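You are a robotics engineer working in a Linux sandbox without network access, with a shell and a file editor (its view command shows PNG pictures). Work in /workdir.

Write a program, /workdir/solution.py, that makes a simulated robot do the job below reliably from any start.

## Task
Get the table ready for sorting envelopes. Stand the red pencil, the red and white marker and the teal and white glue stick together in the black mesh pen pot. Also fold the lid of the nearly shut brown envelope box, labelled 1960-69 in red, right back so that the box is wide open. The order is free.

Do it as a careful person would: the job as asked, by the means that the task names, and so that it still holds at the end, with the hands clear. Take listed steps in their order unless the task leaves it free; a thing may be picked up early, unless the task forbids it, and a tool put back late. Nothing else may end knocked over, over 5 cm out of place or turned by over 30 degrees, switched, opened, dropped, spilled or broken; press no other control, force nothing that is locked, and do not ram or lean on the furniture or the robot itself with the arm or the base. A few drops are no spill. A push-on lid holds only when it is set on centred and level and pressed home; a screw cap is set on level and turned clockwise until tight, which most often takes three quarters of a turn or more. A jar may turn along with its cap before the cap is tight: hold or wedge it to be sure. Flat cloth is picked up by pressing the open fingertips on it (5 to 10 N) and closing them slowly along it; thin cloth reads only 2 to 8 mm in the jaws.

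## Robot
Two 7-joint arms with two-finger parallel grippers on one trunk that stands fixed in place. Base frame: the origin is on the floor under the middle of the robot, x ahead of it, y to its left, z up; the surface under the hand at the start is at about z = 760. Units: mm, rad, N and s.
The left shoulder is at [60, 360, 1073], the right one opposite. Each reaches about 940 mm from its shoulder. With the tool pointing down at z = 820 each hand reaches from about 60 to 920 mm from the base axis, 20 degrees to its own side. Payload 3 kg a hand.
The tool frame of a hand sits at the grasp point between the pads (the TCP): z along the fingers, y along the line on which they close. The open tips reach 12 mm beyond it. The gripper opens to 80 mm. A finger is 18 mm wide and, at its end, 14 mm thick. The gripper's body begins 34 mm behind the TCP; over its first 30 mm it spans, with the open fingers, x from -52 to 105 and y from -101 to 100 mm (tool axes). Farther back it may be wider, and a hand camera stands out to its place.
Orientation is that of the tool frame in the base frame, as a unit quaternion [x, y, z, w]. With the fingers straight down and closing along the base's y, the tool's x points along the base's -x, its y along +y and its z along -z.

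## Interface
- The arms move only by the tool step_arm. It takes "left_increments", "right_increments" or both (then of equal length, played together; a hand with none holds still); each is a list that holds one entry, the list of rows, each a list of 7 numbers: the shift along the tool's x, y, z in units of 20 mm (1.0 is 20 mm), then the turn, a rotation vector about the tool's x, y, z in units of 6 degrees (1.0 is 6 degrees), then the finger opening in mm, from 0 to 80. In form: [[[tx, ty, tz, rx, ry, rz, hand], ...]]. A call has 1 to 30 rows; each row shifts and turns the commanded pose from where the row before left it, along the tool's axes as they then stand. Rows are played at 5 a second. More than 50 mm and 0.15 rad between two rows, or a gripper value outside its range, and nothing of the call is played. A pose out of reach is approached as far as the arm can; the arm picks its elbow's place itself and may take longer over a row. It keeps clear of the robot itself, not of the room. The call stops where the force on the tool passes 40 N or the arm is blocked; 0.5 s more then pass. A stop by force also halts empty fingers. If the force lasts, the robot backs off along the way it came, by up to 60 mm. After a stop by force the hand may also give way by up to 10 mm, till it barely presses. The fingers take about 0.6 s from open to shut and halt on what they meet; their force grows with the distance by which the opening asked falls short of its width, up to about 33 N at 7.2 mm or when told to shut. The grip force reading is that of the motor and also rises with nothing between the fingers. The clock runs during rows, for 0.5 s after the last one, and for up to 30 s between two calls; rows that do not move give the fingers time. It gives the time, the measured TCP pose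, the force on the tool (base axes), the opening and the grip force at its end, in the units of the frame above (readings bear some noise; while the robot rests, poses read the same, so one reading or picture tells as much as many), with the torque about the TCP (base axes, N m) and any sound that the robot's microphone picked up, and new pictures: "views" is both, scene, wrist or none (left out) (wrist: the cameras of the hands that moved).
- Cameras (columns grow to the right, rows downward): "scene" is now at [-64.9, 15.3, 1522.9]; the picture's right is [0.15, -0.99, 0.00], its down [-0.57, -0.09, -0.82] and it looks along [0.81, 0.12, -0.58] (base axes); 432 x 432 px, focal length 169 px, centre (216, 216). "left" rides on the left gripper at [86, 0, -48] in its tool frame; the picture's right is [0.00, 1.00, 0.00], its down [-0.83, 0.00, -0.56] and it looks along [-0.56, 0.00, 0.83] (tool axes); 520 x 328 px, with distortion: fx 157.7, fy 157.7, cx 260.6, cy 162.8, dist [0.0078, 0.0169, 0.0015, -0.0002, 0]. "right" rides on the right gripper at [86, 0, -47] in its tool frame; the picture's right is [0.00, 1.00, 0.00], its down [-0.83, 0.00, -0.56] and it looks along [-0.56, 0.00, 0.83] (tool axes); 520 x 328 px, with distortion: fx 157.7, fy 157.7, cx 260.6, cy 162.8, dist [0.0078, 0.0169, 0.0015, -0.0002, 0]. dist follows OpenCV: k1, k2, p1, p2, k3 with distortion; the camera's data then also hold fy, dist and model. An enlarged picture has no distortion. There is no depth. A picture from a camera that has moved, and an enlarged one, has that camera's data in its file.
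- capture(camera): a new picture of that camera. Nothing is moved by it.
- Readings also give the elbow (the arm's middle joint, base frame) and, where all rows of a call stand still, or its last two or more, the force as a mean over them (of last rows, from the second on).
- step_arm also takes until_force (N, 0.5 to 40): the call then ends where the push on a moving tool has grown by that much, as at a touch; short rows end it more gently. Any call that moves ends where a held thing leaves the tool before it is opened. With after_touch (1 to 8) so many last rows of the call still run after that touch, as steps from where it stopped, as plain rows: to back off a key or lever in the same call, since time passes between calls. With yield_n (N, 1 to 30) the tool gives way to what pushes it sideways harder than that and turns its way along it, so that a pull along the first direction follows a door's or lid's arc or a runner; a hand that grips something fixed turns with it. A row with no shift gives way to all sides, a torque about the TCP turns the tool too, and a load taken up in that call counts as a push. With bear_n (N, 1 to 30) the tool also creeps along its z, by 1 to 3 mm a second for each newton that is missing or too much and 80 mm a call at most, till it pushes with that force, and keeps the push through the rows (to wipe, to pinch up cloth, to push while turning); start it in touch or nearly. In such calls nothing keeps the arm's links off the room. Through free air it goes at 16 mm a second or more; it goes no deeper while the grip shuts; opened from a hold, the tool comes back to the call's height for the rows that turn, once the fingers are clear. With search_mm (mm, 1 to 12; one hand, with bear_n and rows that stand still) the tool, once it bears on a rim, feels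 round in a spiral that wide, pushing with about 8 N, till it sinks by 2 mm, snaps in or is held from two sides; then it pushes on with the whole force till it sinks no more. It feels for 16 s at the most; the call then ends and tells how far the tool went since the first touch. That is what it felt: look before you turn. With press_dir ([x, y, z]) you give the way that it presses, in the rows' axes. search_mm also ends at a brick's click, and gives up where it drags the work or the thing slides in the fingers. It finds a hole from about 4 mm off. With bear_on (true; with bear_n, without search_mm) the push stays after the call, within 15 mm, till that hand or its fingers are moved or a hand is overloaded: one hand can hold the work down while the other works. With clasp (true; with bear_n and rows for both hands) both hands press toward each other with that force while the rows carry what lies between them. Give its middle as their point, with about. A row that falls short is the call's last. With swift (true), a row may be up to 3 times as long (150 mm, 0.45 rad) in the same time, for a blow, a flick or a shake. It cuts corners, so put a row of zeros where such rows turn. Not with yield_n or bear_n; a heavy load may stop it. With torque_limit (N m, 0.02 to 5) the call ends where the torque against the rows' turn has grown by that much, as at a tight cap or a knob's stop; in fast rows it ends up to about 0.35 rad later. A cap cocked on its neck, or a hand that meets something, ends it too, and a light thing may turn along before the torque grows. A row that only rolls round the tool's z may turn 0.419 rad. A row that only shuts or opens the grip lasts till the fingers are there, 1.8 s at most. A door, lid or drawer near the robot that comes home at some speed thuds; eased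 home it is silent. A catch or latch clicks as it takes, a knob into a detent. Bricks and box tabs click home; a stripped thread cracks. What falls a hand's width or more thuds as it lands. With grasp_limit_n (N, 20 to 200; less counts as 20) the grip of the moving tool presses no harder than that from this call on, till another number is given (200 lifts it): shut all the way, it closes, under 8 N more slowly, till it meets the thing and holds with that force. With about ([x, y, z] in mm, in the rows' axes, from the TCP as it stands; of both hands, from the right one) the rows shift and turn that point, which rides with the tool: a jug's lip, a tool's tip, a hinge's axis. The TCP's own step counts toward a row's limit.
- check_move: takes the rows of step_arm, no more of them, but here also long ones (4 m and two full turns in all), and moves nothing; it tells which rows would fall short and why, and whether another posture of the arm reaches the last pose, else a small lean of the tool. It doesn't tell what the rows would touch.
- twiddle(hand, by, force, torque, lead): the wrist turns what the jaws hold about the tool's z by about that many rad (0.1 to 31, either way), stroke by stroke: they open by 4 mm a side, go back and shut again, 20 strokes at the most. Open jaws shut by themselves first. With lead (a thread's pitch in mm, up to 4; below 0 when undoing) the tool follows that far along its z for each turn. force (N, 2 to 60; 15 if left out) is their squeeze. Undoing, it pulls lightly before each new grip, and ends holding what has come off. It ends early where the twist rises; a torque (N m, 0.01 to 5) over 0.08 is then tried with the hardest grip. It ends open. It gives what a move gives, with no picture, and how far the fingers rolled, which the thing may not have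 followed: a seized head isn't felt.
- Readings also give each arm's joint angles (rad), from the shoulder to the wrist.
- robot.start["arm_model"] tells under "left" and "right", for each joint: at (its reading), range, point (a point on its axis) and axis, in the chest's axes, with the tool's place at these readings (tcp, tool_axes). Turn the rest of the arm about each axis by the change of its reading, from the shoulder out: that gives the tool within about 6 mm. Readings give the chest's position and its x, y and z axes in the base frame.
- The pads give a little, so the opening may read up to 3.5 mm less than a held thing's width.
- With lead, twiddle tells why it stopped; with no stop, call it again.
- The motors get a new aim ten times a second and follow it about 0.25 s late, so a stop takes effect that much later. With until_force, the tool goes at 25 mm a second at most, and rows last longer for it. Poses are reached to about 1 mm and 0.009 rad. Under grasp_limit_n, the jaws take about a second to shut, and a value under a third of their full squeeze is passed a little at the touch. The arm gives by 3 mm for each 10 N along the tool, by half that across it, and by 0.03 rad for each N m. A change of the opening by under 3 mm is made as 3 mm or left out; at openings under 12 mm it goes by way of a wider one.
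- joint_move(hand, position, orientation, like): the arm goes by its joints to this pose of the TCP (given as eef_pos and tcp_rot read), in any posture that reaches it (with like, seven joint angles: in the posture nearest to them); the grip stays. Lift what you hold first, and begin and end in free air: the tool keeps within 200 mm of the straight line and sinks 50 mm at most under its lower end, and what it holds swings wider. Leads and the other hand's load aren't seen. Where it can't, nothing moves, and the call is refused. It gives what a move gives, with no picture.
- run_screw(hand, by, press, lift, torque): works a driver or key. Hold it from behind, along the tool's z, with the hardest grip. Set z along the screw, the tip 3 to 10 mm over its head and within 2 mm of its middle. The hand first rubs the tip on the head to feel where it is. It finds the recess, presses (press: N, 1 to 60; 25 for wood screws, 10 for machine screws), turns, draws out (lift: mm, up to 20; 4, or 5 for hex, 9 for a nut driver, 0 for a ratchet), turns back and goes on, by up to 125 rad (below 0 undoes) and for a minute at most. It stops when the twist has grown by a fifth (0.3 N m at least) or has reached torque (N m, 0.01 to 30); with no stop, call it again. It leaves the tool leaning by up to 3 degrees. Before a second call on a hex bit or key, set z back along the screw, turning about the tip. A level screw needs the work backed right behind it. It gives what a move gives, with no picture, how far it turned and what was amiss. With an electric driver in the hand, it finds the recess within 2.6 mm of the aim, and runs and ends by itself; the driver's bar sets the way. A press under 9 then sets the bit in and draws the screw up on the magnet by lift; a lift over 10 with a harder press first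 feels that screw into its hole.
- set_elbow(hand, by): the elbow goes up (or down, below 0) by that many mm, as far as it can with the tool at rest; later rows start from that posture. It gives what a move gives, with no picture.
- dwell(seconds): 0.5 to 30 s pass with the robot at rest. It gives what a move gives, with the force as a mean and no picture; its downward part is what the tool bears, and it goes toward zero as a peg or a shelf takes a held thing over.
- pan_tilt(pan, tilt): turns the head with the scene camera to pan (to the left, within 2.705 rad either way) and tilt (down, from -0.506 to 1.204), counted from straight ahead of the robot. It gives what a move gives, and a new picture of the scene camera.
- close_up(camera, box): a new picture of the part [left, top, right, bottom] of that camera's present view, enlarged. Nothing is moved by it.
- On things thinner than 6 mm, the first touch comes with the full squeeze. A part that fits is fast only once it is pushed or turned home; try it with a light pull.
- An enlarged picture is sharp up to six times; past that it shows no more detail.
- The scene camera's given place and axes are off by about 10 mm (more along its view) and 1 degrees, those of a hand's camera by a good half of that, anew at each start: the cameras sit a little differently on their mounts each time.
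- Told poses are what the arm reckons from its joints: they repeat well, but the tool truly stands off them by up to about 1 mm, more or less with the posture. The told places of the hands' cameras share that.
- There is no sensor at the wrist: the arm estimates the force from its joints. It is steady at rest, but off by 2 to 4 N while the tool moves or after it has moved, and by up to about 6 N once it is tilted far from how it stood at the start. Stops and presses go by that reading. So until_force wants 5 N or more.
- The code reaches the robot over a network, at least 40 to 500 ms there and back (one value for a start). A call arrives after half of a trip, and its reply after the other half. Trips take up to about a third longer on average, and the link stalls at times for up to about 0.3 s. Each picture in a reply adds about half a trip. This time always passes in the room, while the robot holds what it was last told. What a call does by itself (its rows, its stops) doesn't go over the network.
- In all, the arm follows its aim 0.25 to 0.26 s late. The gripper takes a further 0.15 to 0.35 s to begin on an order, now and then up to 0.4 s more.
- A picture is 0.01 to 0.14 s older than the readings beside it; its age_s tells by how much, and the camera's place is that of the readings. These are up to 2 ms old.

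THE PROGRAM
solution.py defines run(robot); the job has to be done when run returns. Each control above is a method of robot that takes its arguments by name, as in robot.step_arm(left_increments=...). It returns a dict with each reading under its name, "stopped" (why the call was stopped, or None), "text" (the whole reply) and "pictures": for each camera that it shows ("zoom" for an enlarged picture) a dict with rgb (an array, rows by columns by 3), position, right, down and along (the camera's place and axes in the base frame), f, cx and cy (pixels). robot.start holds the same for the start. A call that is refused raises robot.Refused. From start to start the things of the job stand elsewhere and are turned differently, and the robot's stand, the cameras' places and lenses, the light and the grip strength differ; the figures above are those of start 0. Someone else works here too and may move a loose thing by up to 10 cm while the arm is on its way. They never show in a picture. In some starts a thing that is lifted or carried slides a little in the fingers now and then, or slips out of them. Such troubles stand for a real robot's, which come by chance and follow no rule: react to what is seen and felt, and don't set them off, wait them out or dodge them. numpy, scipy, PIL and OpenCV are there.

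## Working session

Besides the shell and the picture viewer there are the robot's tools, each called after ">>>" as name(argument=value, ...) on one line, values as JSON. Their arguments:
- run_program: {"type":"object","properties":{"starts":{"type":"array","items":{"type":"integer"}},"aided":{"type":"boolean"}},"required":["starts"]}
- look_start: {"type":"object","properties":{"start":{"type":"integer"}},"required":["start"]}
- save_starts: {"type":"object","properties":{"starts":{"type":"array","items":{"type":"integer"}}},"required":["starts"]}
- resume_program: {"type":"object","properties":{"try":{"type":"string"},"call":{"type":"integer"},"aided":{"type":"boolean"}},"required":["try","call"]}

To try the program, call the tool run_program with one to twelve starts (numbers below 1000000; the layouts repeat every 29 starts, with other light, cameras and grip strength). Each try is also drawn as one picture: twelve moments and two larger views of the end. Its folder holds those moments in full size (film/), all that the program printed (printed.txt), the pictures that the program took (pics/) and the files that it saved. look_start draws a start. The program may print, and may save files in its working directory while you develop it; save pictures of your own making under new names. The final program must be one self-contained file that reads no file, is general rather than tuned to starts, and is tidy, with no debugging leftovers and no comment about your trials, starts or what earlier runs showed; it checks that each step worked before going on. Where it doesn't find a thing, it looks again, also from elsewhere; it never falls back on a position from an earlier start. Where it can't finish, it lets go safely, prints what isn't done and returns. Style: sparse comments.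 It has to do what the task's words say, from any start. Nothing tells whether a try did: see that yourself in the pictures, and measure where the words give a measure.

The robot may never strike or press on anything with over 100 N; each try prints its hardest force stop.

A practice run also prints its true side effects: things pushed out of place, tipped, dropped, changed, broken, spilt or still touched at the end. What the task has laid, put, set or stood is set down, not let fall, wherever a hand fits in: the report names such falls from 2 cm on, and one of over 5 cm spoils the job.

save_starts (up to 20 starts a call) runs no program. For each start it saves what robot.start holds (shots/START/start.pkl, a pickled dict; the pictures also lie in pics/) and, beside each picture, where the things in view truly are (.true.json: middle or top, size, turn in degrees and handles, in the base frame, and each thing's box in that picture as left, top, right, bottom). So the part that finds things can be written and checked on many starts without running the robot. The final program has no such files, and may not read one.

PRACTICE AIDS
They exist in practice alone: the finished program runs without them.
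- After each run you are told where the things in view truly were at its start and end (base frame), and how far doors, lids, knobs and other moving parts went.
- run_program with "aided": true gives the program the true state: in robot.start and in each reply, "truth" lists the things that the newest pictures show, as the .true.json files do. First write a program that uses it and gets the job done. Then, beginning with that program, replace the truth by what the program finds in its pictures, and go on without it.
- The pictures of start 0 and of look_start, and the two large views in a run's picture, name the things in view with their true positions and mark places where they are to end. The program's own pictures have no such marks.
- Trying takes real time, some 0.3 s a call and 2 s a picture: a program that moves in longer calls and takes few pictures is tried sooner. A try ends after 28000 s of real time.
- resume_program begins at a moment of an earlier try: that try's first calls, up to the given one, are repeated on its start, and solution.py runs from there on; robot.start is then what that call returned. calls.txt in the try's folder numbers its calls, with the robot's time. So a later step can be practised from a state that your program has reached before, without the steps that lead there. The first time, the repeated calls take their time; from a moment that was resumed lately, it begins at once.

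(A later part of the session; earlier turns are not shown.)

```bash
cd /workdir && ls -la . src tools && cat build.sh && wc -l src/*.py && cat src/a_core.py
```

```text
.:
total 92
drwxr-xr-x 10 agent agent  4096 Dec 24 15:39 .
drwxr-xr-x 22 root  root   4096 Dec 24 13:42 ..
-rwxr-xr-x  1 agent agent   470 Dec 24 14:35 build.sh
drwxr-xr-x  3 agent agent  4096 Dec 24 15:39 old
drwxr-xr-x  2 agent agent  4096 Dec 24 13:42 pics
drwxr-xr-x 29 agent agent  4096 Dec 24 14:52 runs
drwxr-xr-x 42 agent agent  4096 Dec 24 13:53 shots
-rw-r--r--  1 agent agent 46543 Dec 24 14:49 solution.py
drwxr-xr-x  2 agent agent  4096 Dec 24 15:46 src
drwxr-xr-x  3 agent agent  4096 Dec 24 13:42 start0
drwxr-xr-x  2 agent agent  4096 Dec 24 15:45 tools
drwxr-xr-x  2 agent agent  4096 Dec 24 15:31 view

src:
total 144
drwxr-xr-x  2 agent agent  4096 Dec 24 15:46 .
drwxr-xr-x 10 agent agent  4096 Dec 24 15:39 ..
-rw-r--r--  1 agent agent  9162 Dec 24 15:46 a_core.py
-rw-r--r--  1 agent agent  5743 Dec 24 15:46 b_things.py
-rw-r--r--  1 agent agent  2615 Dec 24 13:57 base0.py
-rw-r--r--  1 agent agent  5448 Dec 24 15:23 c_view.py
-rw-r--r--  1 agent agent  2233 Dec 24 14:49 d_truth.py
-rw-r--r--  1 agent agent 19364 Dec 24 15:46 d_vision.py
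-rw-r--r--  1 agent agent  1803 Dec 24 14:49 dev.py
-rw-r--r--  1 agent agent  1137 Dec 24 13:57 e1.py
-rw-r--r--  1 agent agent  1732 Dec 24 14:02 e2.py
-rw-r--r--  1 agent agent  3061 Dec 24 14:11 e3.py
-rw-r--r--  1 agent agent  3616 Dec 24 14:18 e4.py
-rw-r--r--  1 agent agent 27614 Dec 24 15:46 e_job.py
-rw-r--r--  1 agent agent  1685 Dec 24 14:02 kin0.py
-rw-r--r--  1 agent agent  3176 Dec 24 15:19 v1_calib.py
-rw-r--r--  1 agent agent  9134 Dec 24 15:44 v2_rods.py
-rw-r--r--  1 agent agent  3938 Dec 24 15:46 v3_pot.py
-rw-r--r--  1 agent agent  3116 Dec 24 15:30 v4_box.py
-rw-r--r--  1 agent agent  1260 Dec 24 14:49 z_dev.py

tools:
total 100
drwxr-xr-x  2 agent agent 4096 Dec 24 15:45 .
drwxr-xr-x 10 agent agent 4096 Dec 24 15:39 ..
-rw-r--r--  1 agent agent 2259 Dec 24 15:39 ds.py
-rw-r--r--  1 agent agent  541 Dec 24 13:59 geo.py
-rw-r--r--  1 agent agent 1211 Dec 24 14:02 k1.py
-rw-r--r--  1 agent agent 1376 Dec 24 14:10 k2.py
-rw-r--r--  1 agent agent   51 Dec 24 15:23 mk.sh
-rw-r--r--  1 agent agent  630 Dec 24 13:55 mont.py
-rw-r--r--  1 agent agent  800 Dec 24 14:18 pm.py
-rw-r--r--  1 agent agent  828 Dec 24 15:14 slips.py
-rw-r--r--  1 agent agent 1078 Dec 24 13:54 tab.py
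-rw-r--r--  1 agent agent  832 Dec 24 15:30 tbox.py
-rw-r--r--  1 agent agent 1175 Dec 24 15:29 tboxavg.py
-rw-r--r--  1 agent agent 1530 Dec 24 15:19 tcal.py
-rw-r--r--  1 agent agent  452 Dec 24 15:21 tcol.py
-rw-r--r--  1 agent agent  659 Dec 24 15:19 tfing.py
-rw-r--r--  1 agent agent  689 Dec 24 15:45 tfol.py
-rw-r--r--  1 agent agent 2049 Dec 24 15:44 theld.py
-rw-r--r--  1 agent agent 1209 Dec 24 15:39 tin.py
-rw-r--r--  1 agent agent 1187 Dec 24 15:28 tpot.py
-rw-r--r--  1 agent agent 1030 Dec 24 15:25 tprof.py
-rw-r--r--  1 agent agent  633 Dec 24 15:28 tring.py
-rw-r--r--  1 agent agent  714 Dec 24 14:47 trk.py
-rw-r--r--  1 agent agent 1456 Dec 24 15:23 trod.py
-rw-r--r--  1 agent agent  855 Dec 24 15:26 tsurv.py
#!/bin/bash
cd /workdir
case $1 in
 truth) cat src/a_core.py src/b_things.py src/c_view.py src/d_truth.py src/e_job.py src/dev.py src/z_dev.py > solution.py;;
 dev) cat src/a_core.py src/b_things.py src/c_view.py src/d_vision.py src/e_job.py src/dev.py src/z_dev.py > solution.py;;
 final) cat src/a_core.py src/b_things.py src/c_view.py src/d_vision.py src/e_job.py > solution.py;;
esac
python -c "import ast;ast.parse(open('solution.py').read())" && wc -l solution.py
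   236 src/a_core.py
   140 src/b_things.py
    60 src/base0.py
   104 src/c_view.py
    45 src/d_truth.py
   350 src/d_vision.py
    32 src/dev.py
    25 src/e1.py
    40 src/e2.py
    67 src/e3.py
    61 src/e4.py
   560 src/e_job.py
    36 src/kin0.py
    61 src/v1_calib.py
   161 src/v2_rods.py
    71 src/v3_pot.py
    57 src/v4_box.py
    26 src/z_dev.py
  2132 total
"""Stand the glue stick, marker and pencil in the pen pot and fold back the envelope box's lid."""
from dataclasses import dataclass
from functools import cached_property, partial
from itertools import combinations

import cv2
import numpy as np
from scipy import ndimage
from scipy.optimize import least_squares
from scipy.signal import fftconvolve
from scipy.spatial.transform import Rotation

X, Y, Z = np.eye(3)
TABLE = 760.0
SAFE_Z = 1060.0


class Trouble(Exception):
    """A step did not work out."""


class Missing(Trouble):
    """A thing was looked for everywhere in vain."""


def unit(v):
    v = np.asarray(v, float)
    return v / np.linalg.norm(v, axis=-1, keepdims=True)


def norm(v):
    return np.linalg.norm(v, axis=-1)


def heading(angle):
    return np.stack([np.cos(angle), np.sin(angle), np.zeros_like(angle)], -1)


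def at_height(p, z):
    return np.asarray(p, float) * [1, 1, 0] + np.multiply.outer(z, Z)


def circle(step):
    """Angles all the way round, so many degrees apart."""
    return np.radians(np.arange(0, 360, step))


def segment_distance(points, start, end):
    span = end - start
    share = np.clip((points - start) @ span / max(span @ span, 1e-6), 0, 1)
    return norm(points - start - share[..., None] * span)


def frame(z, x):
    z = unit(z)
    x = unit(x - np.dot(x, z) * z)
    return np.column_stack([x, np.cross(z, x), z])


def turn(axis, angle):
    return Rotation.from_rotvec(unit(axis) * angle).as_matrix()


def rotvec(matrix):
    return Rotation.from_matrix(matrix).as_rotvec()


def slanted(azimuth, tilt):
    """Tool axes with the camera on the side of the azimuth; the fingers point down and, by the tilt, to that side."""
    angles = np.stack(np.broadcast_arrays(azimuth, -np.asarray(tilt)), -1)
    return Rotation.from_euler("ZY", angles).as_matrix() * [1, -1, -1]


def bearing(rot):
    """The azimuth and the tilt of slanted tool axes."""
    return np.arctan2(rot[..., 0, 1], -rot[..., 1, 1]), np.arctan2(rot[..., 2, 0], -rot[..., 2, 2])


# ---------------------------------------------------------------- arms

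class Chain:
    """Kinematics of one arm, for many postures at once."""

    def __init__(self, model, chest):
        self.zero = np.array(model["at"])
        self.low, self.high = np.array(model["range"]).T
        self.point = np.array(model["point"]) + chest
        self.axis = unit(model["axis"])
        self.tcp = np.array(model["tcp"]) + chest
        self.tool = frame(model["tool_axes"][2], np.array(model["tool_axes"][0]))
        self.skew = np.array([np.cross(np.eye(3), a) for a in self.axis])

    def forward(self, q):
        """Tool places, tool axes, joint places and joint axes."""
        rot, shift = np.tile(np.eye(3), (len(q), 1, 1)), np.zeros((len(q), 3))
        points, axes = np.empty((2, len(q), 7, 3))
        for j, k in enumerate(self.skew):
            points[:, j], axes[:, j] = rot @ self.point[j] + shift, rot @ self.axis[j]
            a = (q[:, j] - self.zero[j])[:, None, None]
            rot = rot @ (np.eye(3) + np.sin(a) * k + (1 - np.cos(a)) * (k @ k))
            shift = points[:, j] - rot @ self.point[j]
        return rot @ self.tcp + shift, rot @ self.tool, points, axes

    def inverse(self, pos, rot, q, steps=45):
        """Postures near q, and their joints' least room: below 0 where they miss or the elbow hangs."""
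        for step in range(steps + 1):
            tcp, tool, points, axes = self.forward(q)
            miss = np.hstack([(pos - tcp) / 300, rotvec(rot @ tool.transpose(0, 2, 1))])
            room = np.minimum(q - self.low, self.high - q)
            if step == steps:
                good = (300 * norm(miss) < 1.5) & (points[:, 3, 2] > self.point[0, 2] + 80)
                return q, np.where(good, np.minimum(room.min(1), 1.5 * (q[:, 3] - 0.55)), -1)
            jac_t = np.concatenate([np.cross(axes, tcp[:, None] - points) / 300, axes], 2)
            jac = jac_t.transpose(0, 2, 1)
            ease = 0.1 * np.sign(self.low + self.high - 2 * q) * np.exp(-room / 0.3) * (step < steps - 5)
            weighted = jac_t * np.clip((room - 0.05) / 0.15, 0.02, 1)[..., None]
            rest = miss[..., None] - jac @ ease[..., None]
            dq = (weighted @ np.linalg.solve(jac @ weighted + 1e-3 * np.eye(6), rest))[..., 0] + ease
            dq *= np.minimum(1, 0.4 / (np.abs(dq).max(1, keepdims=True) + 1e-9))
            q = np.clip(q + dq, self.low + 0.05, self.high - 0.05)


class Arm:
    def __init__(self, robot, state, name):
        self.robot, self.state, self.name = robot, state, name
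        self.side = 1 if name == "left" else -1
        self.chain = Chain(robot.start["arm_model"][name], np.array(state["chest position"]))
        self.opening = 80.0
        self.camera_error = np.zeros(6)
        self.kind = self.held = None

    @property
    def pos(self):
        return np.array(self.state[self.name + "_eef_pos"], float)

    @property
    def rot(self):
        return Rotation.from_quat(self.state[self.name + "_tcp_rot"]).as_matrix()

    @property
    def joints(self):
        return np.array(self.state[self.name + "_joint angles"], float)

    @property
    def gap(self):
        return self.state[self.name + "_finger_gap"]

    def postures(self, pos, rot):
        """For each pose the posture with the most room in its joints, and that room."""
        chain, rolls = self.chain, (-2.8, -0.8, 1.2)
        pos = np.repeat(np.broadcast_to(pos, (len(rot), 3)), len(rolls), 0)
        rot = np.repeat(rot, len(rolls), 0)
        wrist = pos - 207 * rot[:, :, 2] - chain.point[0]
        q = np.tile([0, 0.2, 0, 1.9, 0, 1.2, 0], (len(pos), 1))
        q[:, 0] = np.arctan2(wrist[:, 1], wrist[:, 0]) * chain.axis[0, 2]
        q[:, 6] = np.resize(rolls, len(q))
        q, room = chain.inverse(pos, rot, q)
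        best = room.reshape(-1, len(rolls)).argmax(1) + np.arange(0, len(q), len(rolls))
        return q[best], room[best]

    def rows(self, way, mm, rad):
        pos, rot, rows = self.pos, self.rot, []
        for to_pos, to_rot in way:
            spin = rotvec(rot.T @ to_rot)
            n = int(max(norm(to_pos - pos) / mm, norm(spin) / rad)) + 1
            for _ in range(n):
                shift = rot.T @ (to_pos - pos) / n
                rows.append([*(shift / 20).tolist(), *(np.degrees(spin / n) / 6).tolist(), float(self.opening)])
                rot = rot @ Rotation.from_rotvec(spin / n).as_matrix()
            pos = to_pos
        return rows

    def play(self, rows, **options):
        """Plays rows and tells why they were stopped, if they were."""
        for i in range(0, len(rows), 30):
            reply = self.robot.step_arm(**{self.name + "_increments": [rows[i:i + 30]]}, views="none", **options)
            self.state.update(reply)
            if reply["stopped"]:
                return reply["stopped"]
        return None

    def reaches(self, way):
        rows = self.rows(way, 400, 1.0)
        try:
            reply = self.robot.check_move(**{self.name + "_increments": [rows]})
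        except self.robot.Refused:
            return False
        return "every row is in reach" in reply["text"]

    def move(self, way, mm=40, rad=0.12):
        stopped = self.play(self.rows(way, mm, rad))
        if stopped:
            raise Trouble(f"the {self.name} arm was stopped: {stopped}")
        pos, rot = way[-1]
        if norm(self.pos - pos) > 6 or norm(rotvec(self.rot.T @ rot)) > 0.06:
            raise Trouble(f"the {self.name} arm fell short")

    def feel(self, pos, rot, force=6.0, mm=5.0):
        """Moves slowly and tells whether a touch ended the move."""
        return bool(self.play(self.rows([(pos, rot)], mm, 0.04), until_force=force))

    def settle(self, pos, rot, last):
        """Feels its way down to a pose, the last millimetres at a creep."""
        return self.feel(pos + last * Z, rot) or self.feel(pos, rot, mm=1.2)

    def grip(self, opening):
        self.opening = opening
        self.play([[0.0] * 6 + [float(opening)]] * 2)

    def rise(self, z=SAFE_Z):
        if self.pos[2] < z - 5:
            self.play(self.rows([(at_height(self.pos, z), self.rot)], 40, 0.12))

    def swing(self, pos, rot, q):
        try:
            self.state.update(self.robot.joint_move(
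                hand=self.name, position=pos.tolist(), like=q.tolist(),
                orientation=Rotation.from_matrix(rot).as_quat().tolist()))
        except self.robot.Refused as why:
            raise Trouble(f"the {self.name} arm cannot get there: {why}") from why

    def travel(self, pos, rot, height=SAFE_Z):
        """Up, across in a good posture, and down to the pose."""
        above = at_height(pos, max(pos[2], height))
        q, room = self.postures(pos, rot[None])
        if room[0] < 0:
            raise Trouble(f"out of the {self.name} arm's reach")
        q = self.chain.inverse(above, rot, q, 20)[0][0]
        self.rise(height)
        self.swing(above, rot, q)
        self.move([(pos, rot)])

    def park(self):
        home = np.array([300.0, 680.0 * self.side, 1200.0])
        if norm(self.pos - home) > 20:
            self.travel(home, slanted(np.pi, 0))
```

```bash
cd /workdir && cat src/b_things.py src/c_view.py
```

```text
# ---------------------------------------------------------------- things

@dataclass(frozen=True)
class Kind:
    """A rod-shaped thing. Its tinted parts and its outline of (place, radius) count from its cap or point."""
    name: str
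    length: float
    radius: float
    inset: float
    tint: int
    tinted: tuple
    outline: tuple


RED, TEAL, LIGHT = range(3)
GLUE = Kind("glue stick", 97, 12.4, 13, TEAL, ((0, 39),), ((0, 11.5), (2, 12.4), (39, 12.4), (41, 12)))
MARKER = Kind("marker", 135, 9, 20, RED, ((0, 46), (127, 135)), ((0, 8), (3, 9.2), (46, 9.2), (49, 8.3)))
PENCIL = Kind("pencil", 175, 3.8, 26, RED, ((15.5, 152), (166, 175)), ((0, 0.4), (15.5, 3.8)))
KINDS = (GLUE, MARKER, PENCIL)

POT = "pen pot"
POT_RADIUS, POT_INSIDE, POT_FLOOR, POT_RIM = 40.0, 36.0, TABLE + 4, TABLE + 98
LID_WIDTH, SKIRT_OUT, SKIRT_DEPTH, HINGE_Z, LID_AT_REST = 181.0, 189.0, 62.0, TABLE + 123, 18.2


@dataclass
class Rod:
    head: np.ndarray
    tail: np.ndarray

    @property
    def middle(self):
        return (self.head + self.tail) / 2

    @property
    def axis(self):
        return unit(self.tail - self.head)

    @property
    def standing(self):
        return abs(self.axis[2]) > 0.7

    def moved(self, pos, rot):
        return Rod(pos + rot @ self.head, pos + rot @ self.tail)

    def seen_from(self, pos, rot):
        return Rod(rot.T @ (self.head - pos), rot.T @ (self.tail - pos))

    def apart(self, other):
        return max(norm(self.head - other.head), norm(self.tail - other.tail))

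    def distance(self, points):
        """How far the points lie beside it, seen from above."""
        return segment_distance(points[..., :2], self.head[:2], self.tail[:2])


@dataclass
class Box:
    """The envelope box: the near end of its hinge, the hinge's heading and the lid's angle."""
    x: float
    y: float
    yaw: float
    angle: float

    def place(self, local):
        return np.array([self.x, self.y, 0]) + np.asarray(local, float) @ turn(Z, self.yaw).T

    def local(self, points):
        return np.moveaxis((points - [self.x, self.y, 0]) @ turn(Z, self.yaw), -1, 0)

    def on_lid(self, back, out, up, angle=None):
        """A point that lies back along the hinge, out from it, and up from the lid's top."""
        a = np.radians(self.angle if angle is None else angle)
        return self.place([back, up * np.sin(a) - out * np.cos(a), HINGE_Z + out * np.sin(a) + up * np.cos(a)])


def hand_outline(opening):
    """Points on the fingers, the hand, its camera and the wrist, in the tool frame."""
    def grid(xs, ys, zs):
        return np.stack(np.meshgrid(xs, ys, zs), -1).reshape(-1, 3)

    across, ring = np.linspace(-101, 101, 17), heading(circle(22.5))
    fingers = [grid([-9, 0, 9], np.outer([1, -1], [opening / 2, opening / 2 + thick]), [z])
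               for z, thick in ((12, 14), (3, 14), (-5.5, 14), (-8, 17.5), (-13, 20), (-19, 23), (-28, 26))]
    return np.vstack([
        *fingers, grid([-20, 0, 20], across, [-34]), grid([-30, 30], across, [-65, -100]),
        grid([-52], [-17, 0, 17], [-45, -68, -90]), grid([72, 88, 105], [-16, 0, 16], [-33, -68]), [[52, 0, -75]],
        90 * ring - 118 * Z, 60 * ring - 170 * Z])


def placed(points, pos, rot):
    """Points of the tool frame in the base frame, for each of many poses."""
    return pos[:, None] + points @ rot.transpose(0, 2, 1)


class Desk:
    """What is known of the table top. Its edges and the row of things at its back count from the box's hinge."""
    FRONT, LEFT = -362, 330
    BACK_ROW = ((-9, -201, 190, 190), (-15, 135, 520, 190), (24, -1300, -201, 190), (-90, -1300, -488, 45))

    def __init__(self):
        self.box = self.pot = self.taken = None
        self.rods, self.inside = {}, {}

    def blocks(self, points, without):
        """For each thing: how far the points lie beside it, and how high it is."""
        x, y, _ = self.box.local(points)
        for front, right, left, height in self.BACK_ROW if self.box not in without else ():
            yield np.hypot(np.maximum(front - x, 0), y - np.clip(y, right, left)), TABLE + height
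        for kind, rod in self.rods.items():
            if kind not in without:
                yield rod.distance(points) - kind.radius, TABLE + (kind.length if rod.standing else 2 * kind.radius)
        if self.pot is not None and POT not in without:
            yield norm((points - self.pot)[..., :2]) - POT_RADIUS, POT_RIM + 3
        for kind, top in self.inside.items():
            yield Rod(top, top + (self.pot - top) / 4).distance(points) - kind.radius, top[2]

    def clearance(self, pos, rot, opening, without=()):
        """The hand's least distance from the things, for each pose."""
        points = placed(hand_outline(opening), pos, rot)
        return np.min([np.hypot(np.maximum(beside, 0), np.maximum(points[..., 2] - top, 0)).min(1)
                       for beside, top in self.blocks(points, without)], 0, initial=999)

    def ground(self, points, margin):
        """The height of what stands under the points, or within the margin beside them."""
        return np.max([np.where(beside <= margin, top, TABLE) for beside, top in self.blocks(points, ())], 0)

    def from_edge(self, points):
        x, y, _ = self.box.local(points)
        return np.minimum(x - self.FRONT, self.LEFT - y)

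    def room(self, points, without=()):
        """How far the points lie from the things and from the table's edges."""
        return np.min([self.from_edge(points)] + [beside for beside, _ in self.blocks(points, without)], 0)

    def holds(self, points, margin):
        """Whether the points lie over the front part of the table."""
        return (self.from_edge(points) > -margin) & (self.box.local(points)[0] < 25 + margin)


# ---------------------------------------------------------------- cameras

class View:
    """A picture with its camera; the error is a shift and a turn along the camera's own axes."""

    def __init__(self, picture, error=np.zeros(6)):
        axes = frame(picture["along"], np.asarray(picture["right"], float))
        self.centre = picture["position"] + axes @ error[:3]
        self.axes = axes @ Rotation.from_rotvec(error[3:]).as_matrix()
        self.f, self.middle = picture["f"], np.array([picture["cx"], picture["cy"]])
        self.rgb = picture["rgb"]
        if picture.get("dist") is not None:
            lens = np.array([[self.f, 0, self.middle[0]], [0, picture["fy"], self.middle[1]], [0, 0, 1]])
            plain = lens.copy()
            plain[1, 1] = self.f
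            self.rgb = cv2.undistort(self.rgb, lens, np.asarray(picture["dist"], float), None, plain)
        self.size = np.array(self.rgb.shape[1::-1])

    @cached_property
    def tints(self):
        """How red and how teal each pixel is, from 0 to 1, and the logarithm of how light."""
        r, g, b = cv2.split(cv2.GaussianBlur(self.rgb.astype(np.float32), (0, 0), 0.6))
        red = (r - np.maximum(g, b) - 0.8 * np.maximum(g - b, 0)) / (r + 20)
        teal = (np.minimum(g, b) - r - 0.8 * np.abs(g - b)) / (g + 20)
        light = np.log(np.minimum(np.minimum(r, g), b) + 15)
        return cv2.merge([np.clip((red - 0.17) / 0.25, 0, 1), np.clip((teal - 0.1) / 0.22, 0, 1), light])

    def project(self, points):
        local = (points - self.centre) @ self.axes
        depth = local[..., 2:]
        return np.where(depth > 5, self.f * local[..., :2] / np.maximum(depth, 5) + self.middle, -1e4)

    def rays(self, pixels):
        flat = (np.asarray(pixels, float) - self.middle) / self.f
        return unit(np.concatenate([flat, np.ones_like(flat[..., :1])], -1) @ self.axes.T)

    def on_level(self, pixels, z):
        rays = self.rays(pixels)
        return self.centre + rays * (z - self.centre[2]) / np.minimum(rays[..., 2:], -1e-3)

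    def sees(self, points):
        pixels = self.project(points)
        return ((pixels > 2) & (pixels < self.size - 2)).all(-1)

    def sample(self, image, points):
        """The image's values where the points show; nan where they don't."""
        pixels = (self.project(points) - 0.5).astype(np.float32).reshape(-1, 2)
        rows = -(-len(pixels) // 1024)
        pixels = np.resize(pixels, (rows, 1024, 2))
        values = cv2.remap(image, pixels, None, cv2.INTER_LINEAR, borderValue=(np.nan,) * 4)
        return values.reshape(rows * 1024, -1)[:points[..., 0].size].reshape(points.shape[:-1] + image.shape[2:])


class Cameras:
    def __init__(self, robot, state, arms):
        self.robot, self.state = robot, state
        self.mounts = {}
        for arm in arms:
            view = View(robot.start["pictures"][arm.name])
            self.mounts[arm.name] = (view, arm.rot.T @ (view.centre - arm.pos), arm.rot.T @ view.axes)

    def tool_for(self, arm, eye, rot):
        """The tool's place that brings the hand's camera to the eye point."""
        return eye - rot @ self.mounts[arm.name][1]

    def wide(self, arm):
        return View(self.robot.capture(camera=arm.name)["pictures"][arm.name], arm.camera_error)

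    def close(self, arm, points):
        """A picture by the hand's camera, enlarged around the points."""
        view, shift, axes = self.mounts[arm.name]
        view.centre, view.axes = arm.pos + arm.rot @ shift, arm.rot @ axes
        pixels = np.clip(view.project(points), 0, view.size)
        low, high = pixels.min(0) - 12, pixels.max(0) + 12
        half = view.size * np.clip(((high - low) / view.size).max(), 0.2, 1) / 2
        middle = np.clip((low + high) / 2, half, view.size - half)
        reply = self.robot.close_up(camera=arm.name, box=[*(middle - half).tolist(), *(middle + half).tolist()])
        return View(reply["pictures"]["zoom"], arm.camera_error)

    def head(self, points, zoom):
        """A picture by the head's camera, pieced together from enlarged parts that cover the points."""
        aim = points.mean(0) - [-60, 0, 1510]
        reply = self.robot.pan_tilt(pan=float(np.arctan2(aim[1], aim[0])), tilt=float(np.arctan2(-aim[2], norm(aim[:2]))))
        self.state.update(reply)
        view = View(reply["pictures"]["scene"])
        pixels = np.clip(view.project(points), 0, view.size)
        side = view.size[0] * min(1, view.f / zoom)
        low = np.minimum(pixels.min(0), view.size - side)
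        span = np.maximum(pixels.max(0) - low, side)
        scale = zoom / view.f
        whole = np.zeros((*np.round(span * scale).astype(int)[::-1], 3), np.uint8)
        middle = (view.middle - low) * scale
        corners = [np.linspace(0, s - side, int(np.ceil((s - 3) / (side - 2)))) for s in span]
        for left in low[0] + corners[0]:
            for top in low[1] + corners[1]:
                part = self.robot.close_up(camera="scene", box=[float(v) for v in (left, top, left + side, top + side)])
                part = View(part["pictures"]["zoom"])
                k = zoom / part.f
                warp = np.column_stack([k * np.eye(2), middle - 0.5 - k * (part.middle - 0.5)])
                cv2.warpAffine(part.rgb, warp, whole.shape[1::-1], whole, borderMode=cv2.BORDER_TRANSPARENT)
        view.rgb, view.f, view.middle, view.size = whole, zoom, middle, np.array(whole.shape[1::-1])
        return view
```

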